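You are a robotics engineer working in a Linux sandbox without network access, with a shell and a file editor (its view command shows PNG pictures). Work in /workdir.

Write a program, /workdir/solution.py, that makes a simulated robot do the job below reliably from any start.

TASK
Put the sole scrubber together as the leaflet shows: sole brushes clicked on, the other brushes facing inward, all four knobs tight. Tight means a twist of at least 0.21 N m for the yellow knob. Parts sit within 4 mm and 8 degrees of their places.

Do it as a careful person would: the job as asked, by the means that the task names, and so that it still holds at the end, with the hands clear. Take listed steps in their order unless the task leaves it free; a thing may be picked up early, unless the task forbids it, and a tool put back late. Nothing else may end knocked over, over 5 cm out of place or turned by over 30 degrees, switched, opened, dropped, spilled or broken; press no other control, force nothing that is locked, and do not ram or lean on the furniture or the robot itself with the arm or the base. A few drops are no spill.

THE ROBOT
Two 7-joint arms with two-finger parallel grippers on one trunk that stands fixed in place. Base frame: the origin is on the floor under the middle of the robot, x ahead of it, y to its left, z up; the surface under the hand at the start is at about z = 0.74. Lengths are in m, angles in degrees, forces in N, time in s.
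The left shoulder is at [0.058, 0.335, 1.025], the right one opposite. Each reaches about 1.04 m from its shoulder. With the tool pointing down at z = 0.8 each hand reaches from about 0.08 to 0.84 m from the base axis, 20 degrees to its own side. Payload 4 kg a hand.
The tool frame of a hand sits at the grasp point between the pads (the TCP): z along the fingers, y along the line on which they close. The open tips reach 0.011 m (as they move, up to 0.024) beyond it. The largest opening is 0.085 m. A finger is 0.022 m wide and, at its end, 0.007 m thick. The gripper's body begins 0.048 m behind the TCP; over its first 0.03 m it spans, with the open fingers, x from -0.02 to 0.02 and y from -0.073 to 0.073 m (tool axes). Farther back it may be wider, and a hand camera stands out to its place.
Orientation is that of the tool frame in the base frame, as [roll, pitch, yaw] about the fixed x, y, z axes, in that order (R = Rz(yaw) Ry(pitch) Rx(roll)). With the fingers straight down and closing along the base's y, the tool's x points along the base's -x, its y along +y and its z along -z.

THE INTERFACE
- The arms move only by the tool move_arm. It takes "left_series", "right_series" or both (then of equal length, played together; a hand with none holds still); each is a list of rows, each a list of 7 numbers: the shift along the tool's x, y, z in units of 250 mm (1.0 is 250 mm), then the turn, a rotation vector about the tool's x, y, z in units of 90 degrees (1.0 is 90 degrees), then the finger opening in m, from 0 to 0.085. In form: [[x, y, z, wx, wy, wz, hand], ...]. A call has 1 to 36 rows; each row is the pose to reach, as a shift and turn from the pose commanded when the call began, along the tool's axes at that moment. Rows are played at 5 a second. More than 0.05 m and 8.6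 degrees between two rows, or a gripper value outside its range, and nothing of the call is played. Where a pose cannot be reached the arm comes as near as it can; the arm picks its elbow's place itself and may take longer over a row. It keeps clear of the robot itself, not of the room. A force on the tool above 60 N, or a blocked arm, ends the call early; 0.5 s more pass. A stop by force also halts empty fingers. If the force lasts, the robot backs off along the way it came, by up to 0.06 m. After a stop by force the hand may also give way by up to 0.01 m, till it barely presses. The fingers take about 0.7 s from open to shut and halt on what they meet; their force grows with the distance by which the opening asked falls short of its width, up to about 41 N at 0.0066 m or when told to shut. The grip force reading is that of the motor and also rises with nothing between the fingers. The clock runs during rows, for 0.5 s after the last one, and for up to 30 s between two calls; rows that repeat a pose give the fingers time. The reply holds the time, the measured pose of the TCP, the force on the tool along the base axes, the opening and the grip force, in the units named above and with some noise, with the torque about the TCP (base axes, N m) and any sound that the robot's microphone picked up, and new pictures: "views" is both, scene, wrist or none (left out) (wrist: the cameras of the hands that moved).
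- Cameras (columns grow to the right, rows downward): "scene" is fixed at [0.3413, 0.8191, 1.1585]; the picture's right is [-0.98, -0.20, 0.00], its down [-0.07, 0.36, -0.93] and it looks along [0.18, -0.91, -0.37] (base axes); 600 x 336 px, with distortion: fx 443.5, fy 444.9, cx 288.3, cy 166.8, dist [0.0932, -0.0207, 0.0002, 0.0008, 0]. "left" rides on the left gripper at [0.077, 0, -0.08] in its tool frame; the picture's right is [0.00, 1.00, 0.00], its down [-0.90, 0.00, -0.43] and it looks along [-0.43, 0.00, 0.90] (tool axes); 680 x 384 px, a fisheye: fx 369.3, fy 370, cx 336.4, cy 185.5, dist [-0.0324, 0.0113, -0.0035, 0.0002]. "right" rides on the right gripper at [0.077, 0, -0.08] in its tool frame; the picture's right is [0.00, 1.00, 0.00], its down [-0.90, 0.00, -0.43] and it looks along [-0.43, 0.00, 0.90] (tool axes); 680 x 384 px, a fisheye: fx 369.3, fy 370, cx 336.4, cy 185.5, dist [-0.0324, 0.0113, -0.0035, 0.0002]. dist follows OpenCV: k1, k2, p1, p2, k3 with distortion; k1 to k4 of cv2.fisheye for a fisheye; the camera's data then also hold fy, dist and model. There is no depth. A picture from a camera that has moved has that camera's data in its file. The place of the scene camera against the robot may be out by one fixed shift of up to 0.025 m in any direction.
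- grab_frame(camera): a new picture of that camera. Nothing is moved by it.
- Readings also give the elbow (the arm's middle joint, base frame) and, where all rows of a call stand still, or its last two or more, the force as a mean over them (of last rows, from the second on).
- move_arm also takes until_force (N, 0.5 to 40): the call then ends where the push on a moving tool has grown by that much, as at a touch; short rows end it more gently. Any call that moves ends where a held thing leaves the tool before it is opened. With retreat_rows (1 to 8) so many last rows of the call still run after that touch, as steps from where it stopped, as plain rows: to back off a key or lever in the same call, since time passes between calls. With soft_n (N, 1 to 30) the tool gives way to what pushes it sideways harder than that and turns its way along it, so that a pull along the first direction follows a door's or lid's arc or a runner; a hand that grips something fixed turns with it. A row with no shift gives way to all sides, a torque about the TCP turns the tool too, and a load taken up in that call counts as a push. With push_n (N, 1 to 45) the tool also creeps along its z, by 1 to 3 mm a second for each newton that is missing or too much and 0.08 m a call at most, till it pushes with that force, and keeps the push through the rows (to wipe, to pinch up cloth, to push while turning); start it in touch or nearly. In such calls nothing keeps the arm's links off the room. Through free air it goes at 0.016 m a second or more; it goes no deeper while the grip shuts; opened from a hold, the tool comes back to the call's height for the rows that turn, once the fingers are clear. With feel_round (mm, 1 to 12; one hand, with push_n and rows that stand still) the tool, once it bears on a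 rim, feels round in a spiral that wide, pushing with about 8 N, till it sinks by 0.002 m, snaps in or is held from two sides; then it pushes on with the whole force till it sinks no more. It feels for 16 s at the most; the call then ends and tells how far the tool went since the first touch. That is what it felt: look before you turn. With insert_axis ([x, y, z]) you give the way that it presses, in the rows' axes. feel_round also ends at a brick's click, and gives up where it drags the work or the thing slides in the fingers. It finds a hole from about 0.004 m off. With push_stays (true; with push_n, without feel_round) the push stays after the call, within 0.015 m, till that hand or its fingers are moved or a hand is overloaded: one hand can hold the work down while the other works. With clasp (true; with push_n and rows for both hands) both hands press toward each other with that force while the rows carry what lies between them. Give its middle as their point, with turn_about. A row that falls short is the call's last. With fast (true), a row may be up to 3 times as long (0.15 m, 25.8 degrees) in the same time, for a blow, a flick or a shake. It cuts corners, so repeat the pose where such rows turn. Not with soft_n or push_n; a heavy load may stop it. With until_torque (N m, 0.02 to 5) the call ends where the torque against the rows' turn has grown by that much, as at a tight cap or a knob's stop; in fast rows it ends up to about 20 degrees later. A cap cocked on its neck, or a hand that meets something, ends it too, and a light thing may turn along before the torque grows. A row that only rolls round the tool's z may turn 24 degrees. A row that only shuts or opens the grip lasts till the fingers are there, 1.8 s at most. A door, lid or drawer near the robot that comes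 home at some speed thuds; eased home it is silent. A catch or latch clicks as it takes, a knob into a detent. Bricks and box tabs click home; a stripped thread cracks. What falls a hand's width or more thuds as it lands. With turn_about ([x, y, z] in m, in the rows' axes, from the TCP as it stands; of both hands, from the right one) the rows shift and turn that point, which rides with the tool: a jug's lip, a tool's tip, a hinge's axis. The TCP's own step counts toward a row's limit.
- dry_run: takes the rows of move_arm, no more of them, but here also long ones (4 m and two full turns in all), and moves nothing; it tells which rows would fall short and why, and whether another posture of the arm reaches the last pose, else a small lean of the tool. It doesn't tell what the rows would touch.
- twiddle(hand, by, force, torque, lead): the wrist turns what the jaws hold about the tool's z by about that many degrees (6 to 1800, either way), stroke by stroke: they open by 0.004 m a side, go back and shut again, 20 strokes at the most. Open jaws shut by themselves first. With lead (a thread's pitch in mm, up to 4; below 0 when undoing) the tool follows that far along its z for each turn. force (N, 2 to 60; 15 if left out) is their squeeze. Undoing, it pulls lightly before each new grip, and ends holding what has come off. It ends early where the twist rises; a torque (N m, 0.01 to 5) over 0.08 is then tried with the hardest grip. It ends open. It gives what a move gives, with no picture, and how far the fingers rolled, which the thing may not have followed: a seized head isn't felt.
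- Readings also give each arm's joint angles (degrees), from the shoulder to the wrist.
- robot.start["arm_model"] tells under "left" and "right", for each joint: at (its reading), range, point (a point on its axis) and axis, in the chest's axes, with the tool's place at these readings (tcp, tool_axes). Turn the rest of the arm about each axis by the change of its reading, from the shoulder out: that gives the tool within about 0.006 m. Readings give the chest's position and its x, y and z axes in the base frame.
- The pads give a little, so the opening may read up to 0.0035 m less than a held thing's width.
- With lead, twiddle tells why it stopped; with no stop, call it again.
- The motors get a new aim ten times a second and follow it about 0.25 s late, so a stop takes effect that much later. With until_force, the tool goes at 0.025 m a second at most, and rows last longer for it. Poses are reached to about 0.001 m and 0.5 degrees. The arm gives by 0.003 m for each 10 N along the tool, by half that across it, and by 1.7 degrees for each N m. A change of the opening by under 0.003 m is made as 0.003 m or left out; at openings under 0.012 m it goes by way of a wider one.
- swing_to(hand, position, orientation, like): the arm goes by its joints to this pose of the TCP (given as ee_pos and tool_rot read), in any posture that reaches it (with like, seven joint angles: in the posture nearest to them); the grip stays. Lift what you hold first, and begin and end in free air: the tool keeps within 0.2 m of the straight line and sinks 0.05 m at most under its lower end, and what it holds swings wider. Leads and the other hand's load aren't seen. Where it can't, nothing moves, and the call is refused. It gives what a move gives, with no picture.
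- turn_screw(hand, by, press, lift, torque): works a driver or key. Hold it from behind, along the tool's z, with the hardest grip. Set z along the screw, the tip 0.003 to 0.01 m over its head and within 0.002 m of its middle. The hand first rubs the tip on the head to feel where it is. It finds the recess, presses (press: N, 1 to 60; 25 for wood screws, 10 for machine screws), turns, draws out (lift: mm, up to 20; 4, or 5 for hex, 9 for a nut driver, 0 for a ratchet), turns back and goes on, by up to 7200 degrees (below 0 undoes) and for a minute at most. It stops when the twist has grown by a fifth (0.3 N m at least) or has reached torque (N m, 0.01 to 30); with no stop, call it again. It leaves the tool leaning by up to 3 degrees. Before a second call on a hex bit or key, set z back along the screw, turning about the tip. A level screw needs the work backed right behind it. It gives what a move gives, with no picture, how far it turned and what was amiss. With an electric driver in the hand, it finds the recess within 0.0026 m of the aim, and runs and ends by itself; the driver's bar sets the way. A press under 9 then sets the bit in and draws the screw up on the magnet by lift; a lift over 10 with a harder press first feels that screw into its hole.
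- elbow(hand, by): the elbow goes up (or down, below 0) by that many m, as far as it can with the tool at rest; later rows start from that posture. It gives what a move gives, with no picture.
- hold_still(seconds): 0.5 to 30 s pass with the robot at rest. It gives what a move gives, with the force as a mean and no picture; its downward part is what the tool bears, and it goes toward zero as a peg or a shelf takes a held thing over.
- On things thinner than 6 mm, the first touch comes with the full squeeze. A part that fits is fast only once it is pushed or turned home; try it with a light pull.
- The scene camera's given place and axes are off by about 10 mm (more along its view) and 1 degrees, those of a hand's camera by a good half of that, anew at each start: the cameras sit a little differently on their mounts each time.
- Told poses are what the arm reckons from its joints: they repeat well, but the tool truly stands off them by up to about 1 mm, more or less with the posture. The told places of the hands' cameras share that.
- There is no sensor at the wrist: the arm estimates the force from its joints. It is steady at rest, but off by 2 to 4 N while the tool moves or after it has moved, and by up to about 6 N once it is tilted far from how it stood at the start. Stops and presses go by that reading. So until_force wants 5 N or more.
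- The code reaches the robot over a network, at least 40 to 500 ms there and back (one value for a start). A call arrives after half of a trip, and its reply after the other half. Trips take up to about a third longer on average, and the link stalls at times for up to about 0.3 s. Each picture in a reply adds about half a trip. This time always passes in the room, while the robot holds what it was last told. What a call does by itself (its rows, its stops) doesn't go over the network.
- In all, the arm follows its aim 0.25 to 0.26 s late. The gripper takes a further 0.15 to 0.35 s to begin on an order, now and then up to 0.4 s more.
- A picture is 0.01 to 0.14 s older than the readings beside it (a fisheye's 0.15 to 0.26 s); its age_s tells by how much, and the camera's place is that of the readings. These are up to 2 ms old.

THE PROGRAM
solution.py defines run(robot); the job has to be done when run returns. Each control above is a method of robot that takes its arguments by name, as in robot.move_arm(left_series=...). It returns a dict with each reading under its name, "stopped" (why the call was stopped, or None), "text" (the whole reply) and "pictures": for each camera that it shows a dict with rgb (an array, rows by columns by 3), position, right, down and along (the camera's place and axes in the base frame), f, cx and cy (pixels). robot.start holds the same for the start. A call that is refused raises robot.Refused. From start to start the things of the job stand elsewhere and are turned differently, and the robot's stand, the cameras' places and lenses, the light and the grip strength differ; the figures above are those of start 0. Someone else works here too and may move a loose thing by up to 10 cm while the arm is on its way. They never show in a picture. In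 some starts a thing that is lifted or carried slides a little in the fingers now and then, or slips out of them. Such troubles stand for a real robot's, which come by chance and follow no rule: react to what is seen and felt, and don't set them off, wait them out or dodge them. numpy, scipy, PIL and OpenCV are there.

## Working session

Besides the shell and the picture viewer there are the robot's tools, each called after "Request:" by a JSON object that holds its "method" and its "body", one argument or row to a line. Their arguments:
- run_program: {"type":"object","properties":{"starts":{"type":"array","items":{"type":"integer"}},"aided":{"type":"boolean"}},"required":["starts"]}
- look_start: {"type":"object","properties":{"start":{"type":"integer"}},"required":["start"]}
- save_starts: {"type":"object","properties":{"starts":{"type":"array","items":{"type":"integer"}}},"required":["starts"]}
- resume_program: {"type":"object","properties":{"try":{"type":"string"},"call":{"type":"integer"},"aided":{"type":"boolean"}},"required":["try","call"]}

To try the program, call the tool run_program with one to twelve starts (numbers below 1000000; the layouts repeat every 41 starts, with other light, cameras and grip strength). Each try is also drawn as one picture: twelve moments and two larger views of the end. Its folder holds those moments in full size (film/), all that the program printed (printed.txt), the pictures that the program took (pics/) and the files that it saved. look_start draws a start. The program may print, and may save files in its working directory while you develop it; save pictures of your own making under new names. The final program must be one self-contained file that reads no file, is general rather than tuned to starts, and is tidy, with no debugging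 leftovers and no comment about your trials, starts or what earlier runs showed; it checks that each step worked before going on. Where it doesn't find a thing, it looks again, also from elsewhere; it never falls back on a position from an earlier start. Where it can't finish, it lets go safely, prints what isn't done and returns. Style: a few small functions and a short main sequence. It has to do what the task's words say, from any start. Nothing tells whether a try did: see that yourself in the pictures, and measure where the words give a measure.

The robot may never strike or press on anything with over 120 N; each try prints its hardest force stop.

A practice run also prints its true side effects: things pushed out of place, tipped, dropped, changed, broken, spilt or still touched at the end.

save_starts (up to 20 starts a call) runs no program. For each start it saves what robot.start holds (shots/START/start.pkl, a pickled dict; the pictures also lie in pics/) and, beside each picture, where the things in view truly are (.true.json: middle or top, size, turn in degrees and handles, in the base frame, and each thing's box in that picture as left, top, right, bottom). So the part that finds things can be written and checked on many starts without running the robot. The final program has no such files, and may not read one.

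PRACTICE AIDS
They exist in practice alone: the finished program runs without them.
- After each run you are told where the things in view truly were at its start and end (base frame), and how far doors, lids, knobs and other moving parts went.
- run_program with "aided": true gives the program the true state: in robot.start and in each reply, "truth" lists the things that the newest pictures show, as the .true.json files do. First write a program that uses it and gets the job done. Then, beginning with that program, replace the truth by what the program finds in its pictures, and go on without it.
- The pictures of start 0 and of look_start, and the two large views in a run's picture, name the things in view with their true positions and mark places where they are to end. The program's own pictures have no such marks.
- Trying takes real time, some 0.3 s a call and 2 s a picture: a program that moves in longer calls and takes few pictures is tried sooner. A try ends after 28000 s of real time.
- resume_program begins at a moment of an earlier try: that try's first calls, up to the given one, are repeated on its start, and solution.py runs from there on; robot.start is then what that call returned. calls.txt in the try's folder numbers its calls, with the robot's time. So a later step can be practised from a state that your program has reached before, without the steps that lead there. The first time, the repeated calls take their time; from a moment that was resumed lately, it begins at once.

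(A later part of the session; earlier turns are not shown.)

View /workdir/dev/a.png

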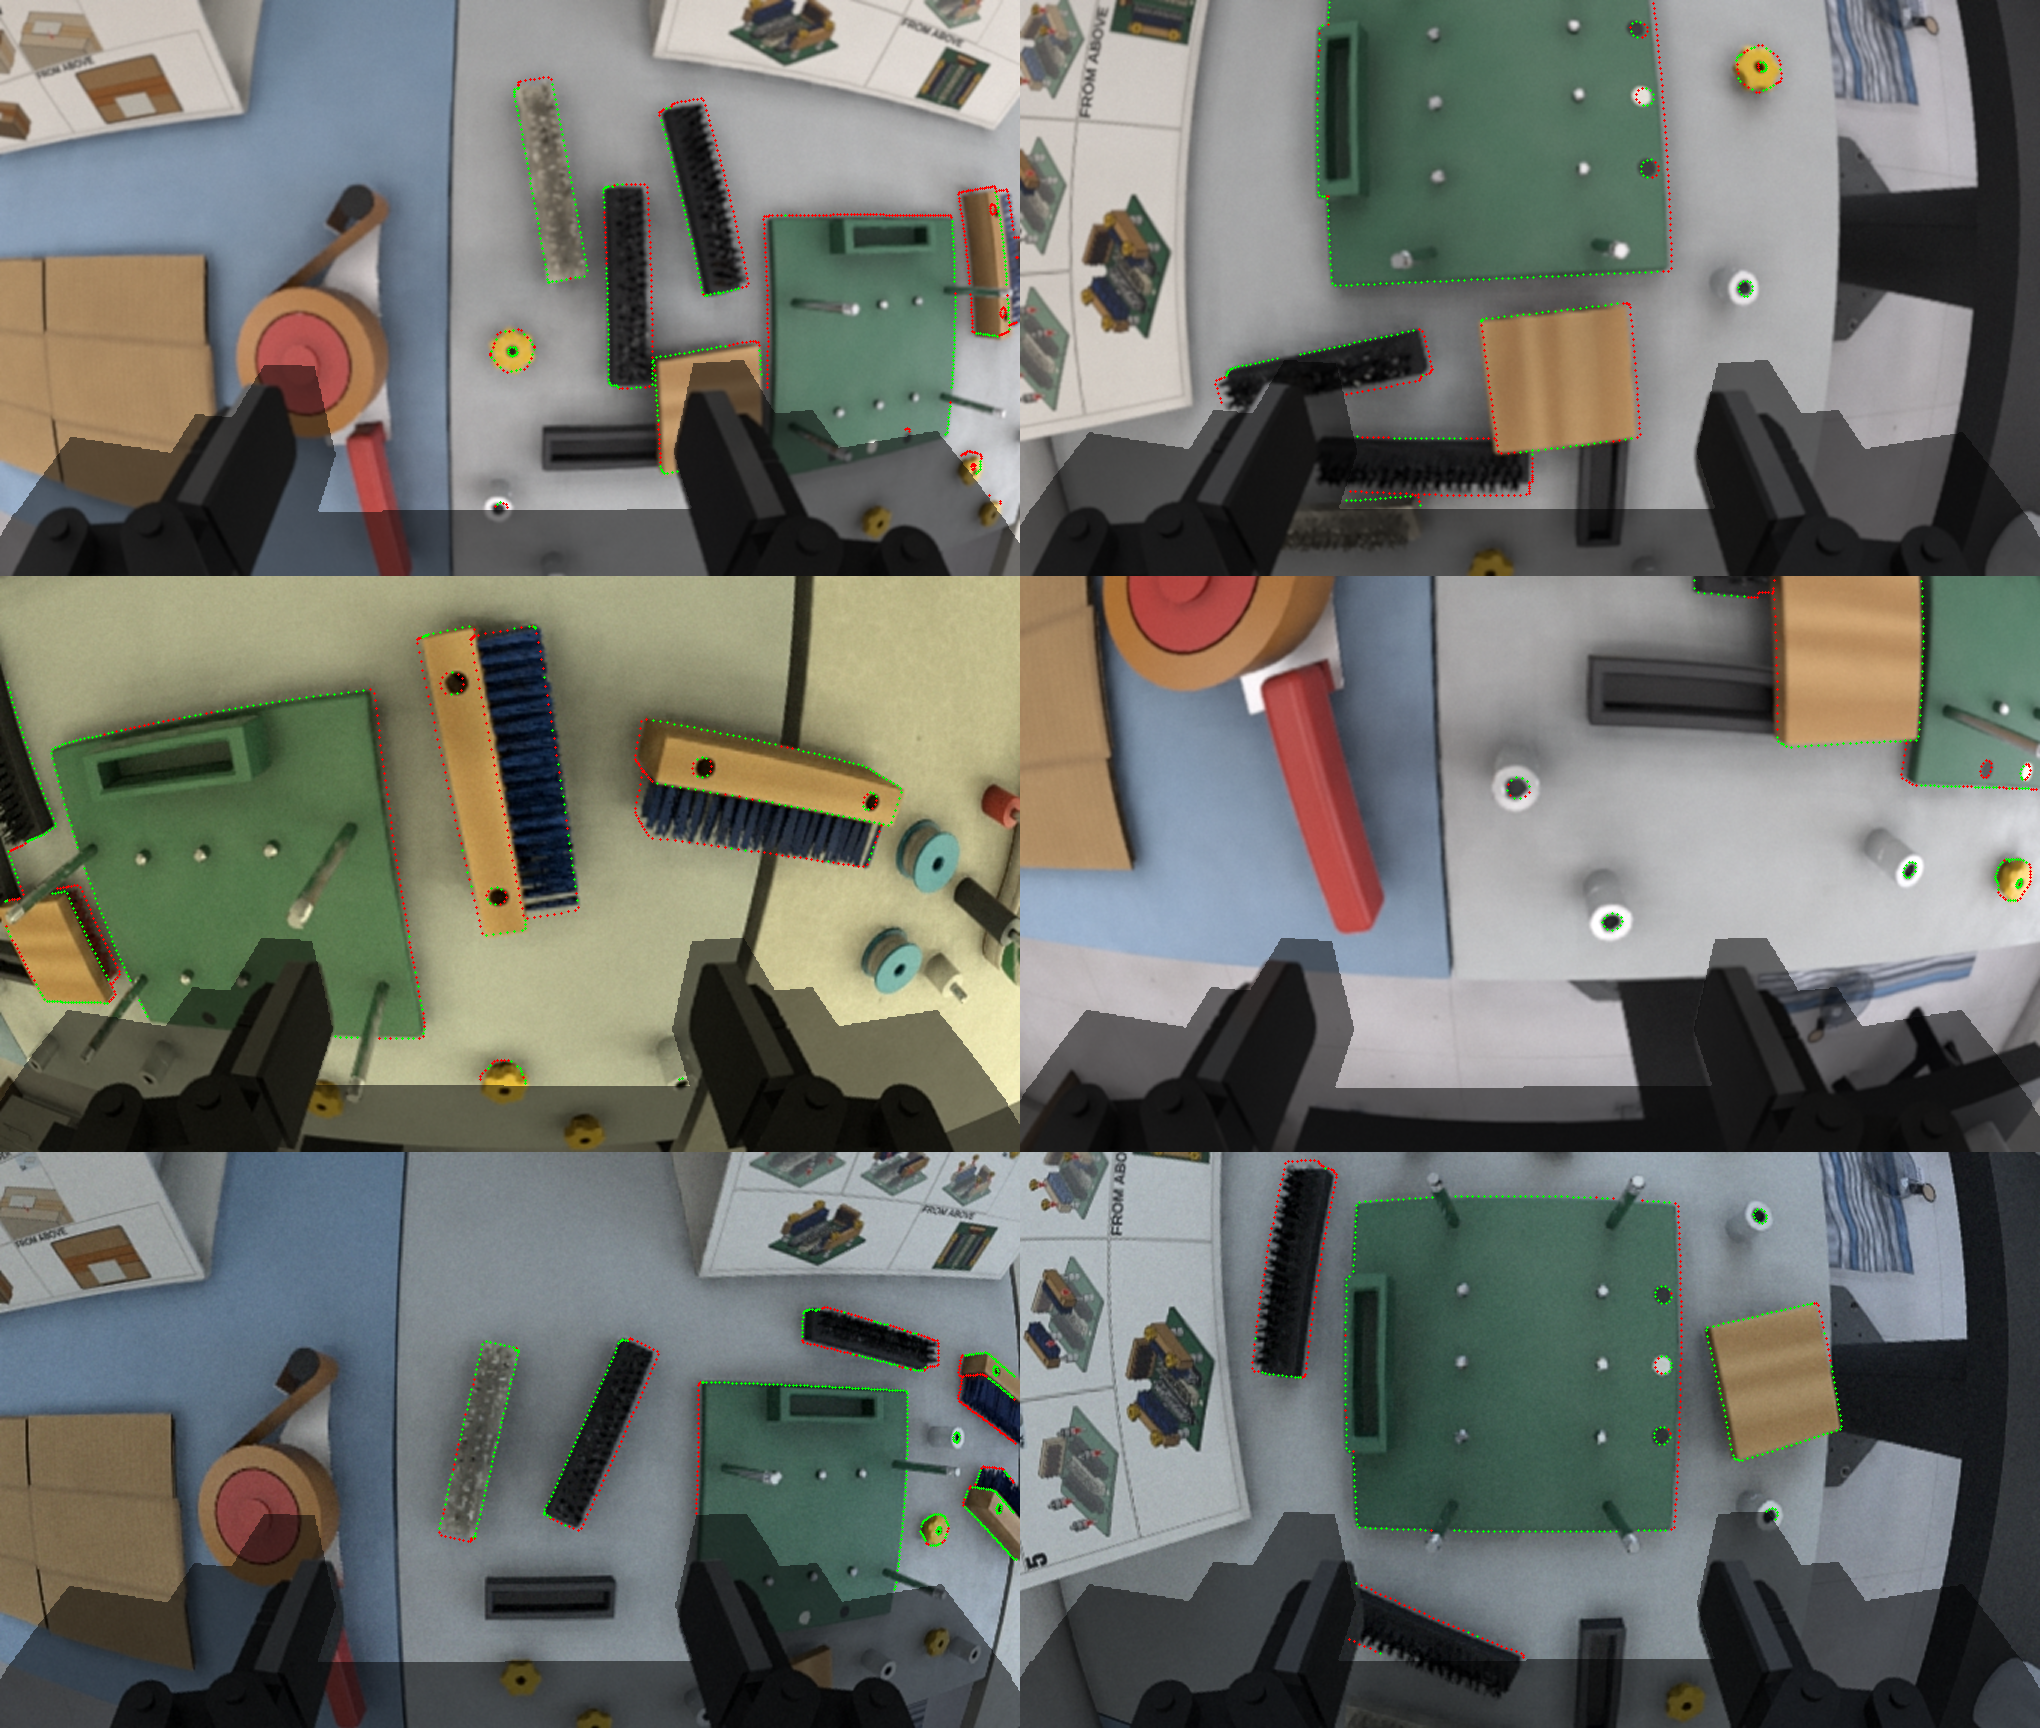

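```bash
cd /workdir && ls -la . src dev data runs | head -120
```

```text
.:
total 44
drwxr-xr-x  9 agent agent 4096 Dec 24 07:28 .
drwxr-xr-x 22 root  root  4096 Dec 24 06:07 ..
drwxr-xr-x  2 agent agent 4096 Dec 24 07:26 data
drwxr-xr-x  2 agent agent 4096 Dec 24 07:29 dev
drwxr-xr-x  2 agent agent 4096 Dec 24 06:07 pics
drwxr-xr-x 27 agent agent 4096 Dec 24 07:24 runs
drwxr-xr-x 32 agent agent 4096 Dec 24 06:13 shots
-rw-r--r--  1 agent agent 2548 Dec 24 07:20 solution.py
drwxr-xr-x  2 agent agent 4096 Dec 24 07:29 src
drwxr-xr-x  3 agent agent 4096 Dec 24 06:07 start0

data:
total 135176
drwxr-xr-x 2 agent agent     4096 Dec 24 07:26 .
drwxr-xr-x 9 agent agent     4096 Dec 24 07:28 ..
-rw-r--r-- 1 agent agent 12579845 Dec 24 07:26 s1.pkl
-rw-r--r-- 1 agent agent 12580367 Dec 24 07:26 s13.pkl
-rw-r--r-- 1 agent agent 12579692 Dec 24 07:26 s14.pkl
-rw-r--r-- 1 agent agent 12580356 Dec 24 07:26 s19.pkl
-rw-r--r-- 1 agent agent 12580291 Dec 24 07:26 s23.pkl
-rw-r--r-- 1 agent agent 13366564 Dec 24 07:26 s3.pkl
-rw-r--r-- 1 agent agent 12580227 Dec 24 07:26 s41.pkl
-rw-r--r-- 1 agent agent 12580101 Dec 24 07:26 s5.pkl
-rw-r--r-- 1 agent agent 12579856 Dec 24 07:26 s57.pkl
-rw-r--r-- 1 agent agent 11794084 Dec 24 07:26 s7.pkl
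-rw-r--r-- 1 agent agent 12580704 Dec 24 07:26 s9.pkl

dev:
total 20080
drwxr-xr-x 2 agent agent    4096 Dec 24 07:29 .
drwxr-xr-x 9 agent agent    4096 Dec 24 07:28 ..
-rw-r--r-- 1 agent agent 4344378 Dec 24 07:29 a.png
-rw-r--r-- 1 agent agent     976 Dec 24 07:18 arm.py
-rw-r--r-- 1 agent agent 1052004 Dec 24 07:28 b.png
-rw-r--r-- 1 agent agent    3298 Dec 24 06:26 ba.py
-rw-r--r-- 1 agent agent    7820 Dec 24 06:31 base.py
-rw-r--r-- 1 agent agent 1190105 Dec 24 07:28 c.png
-rw-r--r-- 1 agent agent    1315 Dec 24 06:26 cam.py
-rw-r--r-- 1 agent agent    2548 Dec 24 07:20 collect.py
-rw-r--r-- 1 agent agent    1964 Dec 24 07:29 lib.py
-rw-r--r-- 1 agent agent     759 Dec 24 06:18 mont.py
-rw-r--r-- 1 agent agent     176 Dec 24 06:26 off_r0.npy
-rw-r--r-- 1 agent agent     931 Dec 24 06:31 ov.py
-rw-r--r-- 1 agent agent    1562 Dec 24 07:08 plan_sheet.py
-rw-r--r-- 1 agent agent 3529299 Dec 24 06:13 s_l0.png
-rw-r--r-- 1 agent agent 3439688 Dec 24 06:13 s_r0.png
-rw-r--r-- 1 agent agent 3559174 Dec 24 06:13 s_r1.png
-rw-r--r-- 1 agent agent 3358205 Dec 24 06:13 s_s0.png
-rw-r--r-- 1 agent agent     640 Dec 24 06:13 sheet.py
-rw-r--r-- 1 agent agent    1306 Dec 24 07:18 t1.py
-rw-r--r-- 1 agent agent     493 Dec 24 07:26 t2.py
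-rw-r--r-- 1 agent agent    1963 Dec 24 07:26 t3.py
-rw-r--r-- 1 agent agent     542 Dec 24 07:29 t4.py
-rw-r--r-- 1 agent agent     900 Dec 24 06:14 truth.py
-rw-r--r-- 1 agent agent     760 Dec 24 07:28 zoom.py

runs:
total 108
drwxr-xr-x 27 agent agent 4096 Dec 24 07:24 .
drwxr-xr-x  9 agent agent 4096 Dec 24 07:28 ..
drwxr-xr-x  3 agent agent 4096 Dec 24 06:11 002_start1
drwxr-xr-x  4 agent agent 4096 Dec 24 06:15 004_start0
drwxr-xr-x  4 agent agent 4096 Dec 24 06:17 005_start0
drwxr-xr-x  4 agent agent 4096 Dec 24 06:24 006_start0
drwxr-xr-x  4 agent agent 4096 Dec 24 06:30 007_start21
drwxr-xr-x  4 agent agent 4096 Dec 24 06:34 008_start21
drwxr-xr-x  4 agent agent 4096 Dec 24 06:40 009_start21
drwxr-xr-x  4 agent agent 4096 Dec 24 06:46 010_start21
drwxr-xr-x  4 agent agent 4096 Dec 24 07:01 011_start29
drwxr-xr-x  4 agent agent 4096 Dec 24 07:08 012_start29
drwxr-xr-x  4 agent agent 4096 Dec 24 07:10 013_start10
drwxr-xr-x  4 agent agent 4096 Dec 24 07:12 014_start29
drwxr-xr-x  4 agent agent 4096 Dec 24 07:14 015_start29
drwxr-xr-x  4 agent agent 4096 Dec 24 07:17 016_start29
drwxr-xr-x  4 agent agent 4096 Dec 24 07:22 018_start3
drwxr-xr-x  4 agent agent 4096 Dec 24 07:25 019_start1
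drwxr-xr-x  4 agent agent 4096 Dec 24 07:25 019_start13
drwxr-xr-x  4 agent agent 4096 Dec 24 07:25 019_start14
drwxr-xr-x  4 agent agent 4096 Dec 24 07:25 019_start19
drwxr-xr-x  4 agent agent 4096 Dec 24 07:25 019_start23
drwxr-xr-x  4 agent agent 4096 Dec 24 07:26 019_start41
drwxr-xr-x  4 agent agent 4096 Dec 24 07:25 019_start5
drwxr-xr-x  4 agent agent 4096 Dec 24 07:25 019_start57
drwxr-xr-x  4 agent agent 4096 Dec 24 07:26 019_start7
drwxr-xr-x  4 agent agent 4096 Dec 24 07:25 019_start9

src:
total 28
drwxr-xr-x 2 agent agent  4096 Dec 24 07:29 .
drwxr-xr-x 9 agent agent  4096 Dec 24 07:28 ..
-rw-r--r-- 1 agent agent  1419 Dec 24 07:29 a_head.py
-rw-r--r-- 1 agent agent  3677 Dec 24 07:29 b_parts.py
-rw-r--r-- 1 agent agent 11570 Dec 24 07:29 c_vision.py
```

```bash
cd /workdir && cat src/a_head.py src/b_parts.py src/c_vision.py
```

```text
"""Assembles the sole scrubber with two arms, in the order of its leaflet."""
from itertools import product

import cv2
import numpy as np
from scipy.spatial import Delaunay
from scipy.spatial.transform import Rotation

TABLE = 0.74
X, Y, UP = np.eye(3)


class Trouble(Exception):
    """A step did not work out."""


# ---------------------------------------------------------------- geometry

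def rot(axis, degrees):
    return cv2.Rodrigues(unit(axis) * np.radians(degrees))[0]


def unit(vector):
    return np.asarray(vector, float) / max(np.linalg.norm(vector), 1e-9)


def pose(position=(0, 0, 0), turn=np.eye(3)):
    matrix = np.eye(4)
    matrix[:3, :3], matrix[:3, 3] = turn, position
    return matrix


def carry(frame, points):
    return np.asarray(points) @ frame[:3, :3].T + frame[:3, 3]


def shifted(frame, shift):
    return pose(frame[:3, 3] + shift, frame[:3, :3])


def turn_between(a, b):
    return np.degrees(np.linalg.norm(cv2.Rodrigues(a[:3, :3].T @ b[:3, :3])[0]))


def gap(a, b):
    return np.linalg.norm(a[:3, 3] - b[:3, 3])


def heading(vector):
    return np.degrees(np.arctan2(vector[1], vector[0]))


def down(yaw, pitch=0.0):
    """Fingers down, camera on the side of yaw, fingertips leaning toward that side by pitch."""
    return rot(UP, yaw) @ np.diag([1.0, -1.0, -1.0]) @ rot(Y, pitch)


def ramp(value, low, high):
    return np.clip((value - low) / (high - low), 0, 1)


# ---------------------------------------------------------------- the parts

class Solid:
    """An upright prism of one colour; sizes and the middle of its underside are in mm."""

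    def __init__(self, colour, size, foot=(0, 0, 0), sides=4):
        self.colour, self.half = colour, np.array(size) / 2000
        self.middle = np.array(foot) / 1000 + UP * self.half[2]
        angles = (np.arange(sides) + (sides == 4) / 2) * 2 * np.pi / sides
        ring = np.c_[np.cos(angles), np.sin(angles), 0 * angles] * self.half * (2 ** 0.5 if sides == 4 else 1)
        self.corners = self.middle + np.r_[ring - UP * self.half[2], ring + UP * self.half[2]]
        self.flat = size[2] == 0


def spot(colour, diameter, place):
    return Solid(colour, (diameter, diameter, 0), place, 12)


POSTS = [(x, y) for x in (-94.5, 94.5) for y in (40, -64)]
MODELS = {
    'base': [Solid('green', (225, 220, 14)), Solid('green', (110, 26, 40), (0, 93, 0)),
             spot('hole', 12, (-47, -98, 14)), spot('hole', 12, (47, -98, 14)), spot('pale', 12, (0, -98, 14)),
             *[Solid(None, (8, 8, 104), (x, y, 0)) for x, y in POSTS]],
    'cream': [Solid('cream', (28, 150, 14)), Solid('cream', (24, 146, 22), (0, 0, 14))],
    'black': [Solid('black', (28, 150, 14)), Solid('black', (24, 146, 22), (0, 0, 14))],
    'toe': [Solid('wood', (90, 12, 85)), Solid('red', (80, 20, 38), (0, -16, 42))],
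    'sleeve': [Solid(None, (20, 20, 39), sides=12), spot('bore', 10, (0, 0, 39))],
    'side': [Solid('wood', (22, 148, 40), (-14, 0, 0)), Solid('blue', (28, 138, 34), (11, 0, 3)),
             spot('hole', 10, (-14, -52, 40)), spot('hole', 10, (-14, 52, 40))],
    'knob': [Solid('yellow', (33, 33, 11), (0, 0, 9), 6), Solid('yellow', (20, 20, 9), sides=12),
             spot('hole', 7, (0, 0, 20))],
}
COUNT = {'base': 1, 'cream': 1, 'black': 2, 'toe': 1, 'sleeve': 4, 'side': 2, 'knob': 4}
PERIOD = {'cream': 180, 'black': 180, 'sleeve': 10, 'knob': 60}
RESTS = {'toe': [rot(X, tilt) for tilt in (0, 45, 67, 90)]}
ON_TABLE = np.eye(6)[:, [0, 1, 5]]


class Part:
    def __init__(self, kind, frame):
        self.kind, self.frame, self.solids = kind, frame, MODELS[kind]
        self.freedom = np.eye(6) if kind == 'toe' else ON_TABLE
        self.match = 0.0
        self.seated = False

    @property
    def corners(self):
        return carry(self.frame, np.vstack([solid.corners for solid in self.solids]))

    @property
    def middle(self):
        corners = self.corners
        return (corners.min(0) + corners.max(0)) / 2


def resting(kind, turn, place):
    """A part turned like that, lying on the table with its middle over place."""
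    part = Part(kind, pose(turn=turn))
    part.frame[:3, 3] = *(place[:2] - part.middle[:2]), TABLE - part.corners[:, 2].min()
    return part


def hand_boxes(opening):
    """Middles and half sizes of boxes round a gripper, in its tool frame."""
    w, tip = opening / 2, finger_reach(opening)
    finger = [(0.011, w, w + 0.008, tip - 0.02, tip), (0.012, w, w + 0.016, tip - 0.04, tip - 0.02),
              (0.02, w - 0.004, max(w + 0.032, 0.05), tip - 0.06, tip - 0.04)]
    boxes = [(-x, x, side * a, side * b, c, d) for x, a, b, c, d in finger for side in (1, -1)]
    boxes += [(-0.02, 0.02, -max(w + 0.032, 0.063), max(w + 0.032, 0.063), -0.1, tip - 0.06),
              (-0.047, 0.047, -0.047, 0.047, -0.31, -0.068), (0.04, 0.1, -0.025, 0.025, -0.13, -0.068)]
    boxes = np.array(boxes).reshape(-1, 3, 2)
    return boxes.mean(2), np.ptp(boxes, axis=2) / 2


def finger_reach(opening):
    """How far the fingertips stand beyond the TCP."""
    return 0.057 * np.sqrt(1 - ((opening / 2 - 0.0055) / 0.057) ** 2) - 0.033


# ---------------------------------------------------------------- seeing

class Lens:
    """What is learnt about a hand camera: how it sits on its mount, and its colour cast."""

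    def __init__(self):
        self.offset, self.white = np.zeros(6), None


class View:
    """One picture of a hand camera, as maps of how much each pixel shows each colour."""

    def __init__(self, picture, lens, tool, opening):
        self.picture, self.lens = picture, lens
        self.told = np.array([picture['right'], picture['down'], picture['along']], float).T
        self.aim()
        self.free = self.beside_fingers(tool, opening)
        self.colours = self.sort_colours()

    def aim(self):
        self.centre = self.picture['position'] + self.told @ self.lens.offset[:3]
        self.axes = self.told @ cv2.Rodrigues(self.lens.offset[3:])[0]

    def pixels(self, points):
        local, pic = (points - self.centre) @ self.axes, self.picture
        radius = np.hypot(local[..., 0], local[..., 1]) + 1e-9
        angle = np.minimum(np.arctan2(radius, local[..., 2]), 1.5)
        scale = angle * np.polyval([*pic['dist'][::-1], 1], angle * angle) / radius
        return local[..., :2] * scale[..., None] * (pic['f'], pic['fy']) + (pic['cx'], pic['cy'])

    def read(self, image, pixels):
        return cv2.remap(image, pixels.astype(np.float32), None, cv2.INTER_LINEAR)

    def beside_fingers(self, tool, opening):
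        free = np.ones(self.picture['rgb'].shape[:2], np.float32)
        corners = np.array(list(product((-1, 0, 1), repeat=3)))
        for middle, half in list(zip(*hand_boxes(opening)))[:7]:
            outline = self.pixels(carry(tool, middle + corners * (half + 0.002)))
            cv2.fillConvexPoly(free, cv2.convexHull(outline.astype(np.int32)), 0)
        return free

    def table_colour(self, logs):
        grid = np.stack(np.meshgrid(np.arange(0.42, 0.8, 0.005), np.arange(-0.3, 0.24, 0.005), TABLE), -1)[:, :, 0]
        pixels = self.pixels(grid)
        seen = self.read(logs, pixels)[self.read(self.free, pixels) == 1]
        return np.median(seen[seen.min(1) >= np.percentile(seen.min(1), 60)], 0)

    def sort_colours(self):
        rgb = cv2.GaussianBlur(self.picture['rgb'].astype(np.float32) + 10, (0, 0), 0.7)
        logs = np.log(rgb)
        if self.lens.white is None:
            self.lens.white = self.table_colour(logs)
        logs -= self.lens.white
        light, red, blue = logs.mean(2), logs[..., 0] - logs[..., 1], logs[..., 2] - logs[..., 1]
        plain = ramp(np.hypot(red, blue), 0.22, 0.12)
        grey = np.exp(light)
        disc = cv2.getStructuringElement(cv2.MORPH_ELLIPSE, (27, 27))
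        hole = ramp(grey / cv2.morphologyEx(grey, cv2.MORPH_CLOSE, disc), 0.85, 0.5)
        smooth_red, smooth_blue = (cv2.GaussianBlur(tint, (0, 0), 1.0) for tint in (red, blue))
        pale = plain * ramp(light, -0.5, -0.2)
        return {
            'green': ramp(-red, 0.06, 0.24) * ramp(-blue, -0.02, 0.06),
            'yellow': ramp(-blue, 0.1, 0.65) * ramp(cv2.erode(blue, np.ones((5, 5))), -0.5, -0.6),
            'wood': ramp(-blue, 0.08, 0.26) * ramp(red, 0.02, 0.12) * ramp(red, 0.5, 0.38) * ramp(blue, -0.68, -0.55),
            'red': ramp(red + blue, 0.15, 0.45) * ramp(red, 0.2, 0.4),
            'blue': ramp(blue, 0.14, 0.34) * ramp(light, -0.3, -0.6),
            'black': ramp(grey, 0.6, 0.3) * plain,
            'cream': ramp(smooth_red - smooth_blue, 0.04, 0.12) * ramp(np.hypot(red, blue), 0.32, 0.24)
            * ramp(light, 0.15, 0.0),
            'hole': hole,
            'bore': hole * cv2.morphologyEx(pale, cv2.MORPH_CLOSE, disc),
            'pale': pale,
        }


def hidden_by(view, points, frame, solid, behind_too):
    """Which of the points the solid hides from the camera, or stands right behind."""
    inverse = np.linalg.inv(frame)
    start = carry(inverse, view.centre) - solid.middle
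    rays = carry(inverse, points) - solid.middle - start + 1e-9
    half = (solid.half - 0.0003) * (1 if len(solid.corners) == 8 else (0.85, 0.85, 1))
    a, b = (-half - start) / rays, (half - start) / rays
    enter, leave = np.minimum(a, b).max(1), np.maximum(a, b).min(1)
    return (enter < leave) & (leave > 0) & ((enter < 0.995) | behind_too)


def outline(view, part, solid, others):
    """Points of the solid's outline that the view shows, with their pixels and outward directions."""
    corners = carry(part.frame, solid.corners)
    local = (corners - view.centre) @ view.axes
    facing = unit(view.centre - corners[0]) @ part.frame[:3, 2]
    if local[:, 2].min() < 0.01 or (solid.flat and facing < 0.3):
        return np.zeros((0, 3)), np.zeros((0, 2)), np.zeros((0, 2))
    hull = corners[cv2.convexHull((local[:, :2] / local[:, 2:]).astype(np.float32), returnPoints=False).ravel()]
    sides = np.roll(hull, -1, 0) - hull
    counts = np.ceil(np.linalg.norm(sides, axis=1) / 0.004 + 1e-6).astype(int)
    along = np.repeat(sides, counts, 0)
    points = np.repeat(hull, counts, 0) + along * np.concatenate([(np.arange(n) + 0.5) / n for n in counts])[:, None]
    pixels = view.pixels(points)
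    outward = (view.pixels(points + along * 0.01) - pixels)[:, ::-1] * (1, -1)
    outward /= np.linalg.norm(outward, axis=1)[:, None] + 1e-9
    shown = view.read(view.free, pixels[:, None] + outward[:, None] * [[-4], [4]]).min(1) == 1
    for other in [part, *(other for other in others if other is not part)]:
        for block in other.solids:
            if shown.any() and not block.flat and not (other is part and block is solid):
                shown &= ~hidden_by(view, points, other.frame, block, block.colour == solid.colour)
    return points[shown], pixels[shown], outward[shown]


def edge_misses(view, part, others, reach):
    """Outline points, their outward directions, and how many pixels farther out the colour really ends."""
    found = []
    steps = np.arange(-reach - 2, reach + 2.25, 0.5)
    for solid in part.solids:
        points, pixels, outward = outline(view, part, solid, others) if solid.colour else ([], [], [])
        if len(points):
            profile = view.read(view.colours[solid.colour], pixels[:, None] + outward[:, None] * steps[:, None])
            total = np.cumsum(profile, 1)
            drop = (2 * total[:, 4:-4] - total[:, :-8] - total[:, 8:]) / 4
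            places = steps[4:-4] + 0.25
            best = np.argmax(drop - 0.2 * np.abs(places) / reach, 1)
            near = np.maximum(drop, 0) ** 4 * (np.abs(places - places[best, None]) < 1.6) + 1e-12
            misses = (near * places).sum(1) / near.sum(1)
            found.append((points, outward, np.where(drop.max(1) > 0.35, misses, np.nan)))
    return [np.concatenate(column) for column in zip(*found)] or [np.zeros((0, 3)), np.zeros((0, 2)), np.zeros(0)]


def fit(parts, views, others=(), lens=None, reaches=(10, 7, 4, 3, 3)):
    """Moves the parts, and the lens if one is given, till their outlines lie on the edges in the views."""
    ends = np.cumsum([6] + [part.freedom.shape[1] for part in parts])
    for reach in reaches:
        normal, pull = np.eye(ends[-1]) * 300.0, np.zeros(ends[-1])
        for part, first, last in zip(parts, ends, ends[1:]):
            hits = []
            for view in views:
                points, outward, misses = edge_misses(view, part, others, reach)
                hits += list(np.abs(misses) < 1.5)
                good = np.isfinite(misses)
                points, outward, misses = points[good], outward[good], misses[good]
                slope = ((view.pixels(points + np.eye(3)[:, None] * 1e-4) - view.pixels(points)) * outward).sum(2).T / 1e-4
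                rows = np.zeros((len(points), ends[-1]))
                rows[:, first:last] = np.c_[slope, np.cross(points - part.frame[:3, 3], slope)] @ part.freedom
                if lens:
                    rows[:, :6] = -np.c_[slope @ view.told, np.cross(points - view.centre, slope) @ view.axes]
                weighted = rows.T / (1 + (misses / (reach / 3)) ** 2)
                normal += weighted @ rows
                pull += weighted @ misses
            part.match, part.shown = np.sum(hits) / max(len(hits), 1), len(hits)
        step = np.linalg.solve(normal, pull)
        for part, first, last in zip(parts, ends, ends[1:]):
            twist = part.freedom @ step[first:last]
            part.frame = pose(part.frame[:3, 3] + twist[:3], cv2.Rodrigues(twist[3:])[0] @ part.frame[:3, :3])
        if lens:
            lens.offset += step[:6]
            for view in views:
                view.aim()


def top_map(views, colour, height, corner, shape, cell):
    """How much of a colour the views agree on at that height, on a grid, and where they see anything."""
    grid = np.stack(np.meshgrid(*(corner[i] + cell * np.arange(shape[i]) for i in (0, 1)), height, indexing='ij'), -1)
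    total = weights = 0
    for view in views:
        pixels, rays = view.pixels(grid[:, :, 0]), view.centre - grid[:, :, 0]
        weight = (view.read(view.free, pixels) == 1) * (rays[..., 2] / np.linalg.norm(rays, axis=2)) ** 4
        total, weights = total + weight * view.read(view.colours[colour], pixels), weights + weight
    return (total / (weights + 1e-6)).astype(np.float32), weights > 0


def stencil(part, colour, cell):
    """Weights for a top map: plus on the part's solids of that colour, minus on a band round them."""
    size = int(np.abs(part.corners[:, :2]).max() / cell) + 6
    inside = np.zeros((2 * size + 1, 2 * size + 1), np.uint8)
    for solid in part.solids:
        if solid.colour == colour:
            corners = carry(part.frame, solid.corners)[:, 1::-1] / cell + size
            cv2.fillConvexPoly(inside, cv2.convexHull(np.round(corners * 16).astype(np.int32)), 1, shift=4)
    band = cv2.dilate(inside, np.ones((9, 9))) - cv2.dilate(inside, np.ones((3, 3)))
    return (inside / inside.sum() - band / band.sum()).astype(np.float32)


def sightings(kind, views, low, high, limit):
    """Rough poses of parts of a kind between two corners of the table, the likeliest first."""
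    cell = {'base': 0.005, 'sleeve': 0.0015}.get(kind, 0.0025)
    shape = np.ceil((np.array(high) - low) / cell).astype(int)
    found = []
    for rest in RESTS.get(kind, [np.eye(3)]):
        model = resting(kind, rest, np.zeros(2))
        solids = [solid for solid in model.solids if solid.colour]
        if kind != 'side':
            solids = solids[:1]
        height = carry(model.frame, solids[0].middle)[2]
        maps = {solid.colour: top_map(views, solid.colour, height, low, shape, cell)[0] for solid in solids[:2]}
        yaws = np.arange(0, PERIOD.get(kind, 360), 10)
        scores = np.array([np.min([cv2.filter2D(top, -1, stencil(resting(kind, rot(UP, yaw) @ rest, np.zeros(2)), colour, cell),
                                                borderType=cv2.BORDER_CONSTANT) for colour, top in maps.items()], 0)
                           for yaw in yaws])
        for _ in range(limit):
            turn, row, column = np.unravel_index(scores.argmax(), scores.shape)
            if scores.max() < 0.25:
                break
            part = resting(kind, rot(UP, yaws[turn]) @ rest, low + cell * np.array([row, column]))
            part.rough = scores.max()
            found.append(part)
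            room = int(0.02 / cell)
            near = np.abs((yaws - yaws[turn] + 180) % 360 - 180) < (45 if kind in ('base', 'toe') else 361)
            scores[near, max(row - room, 0):row + room + 1, max(column - room, 0):column + room + 1] = 0
    return sorted(found, key=lambda part: -part.rough)
```

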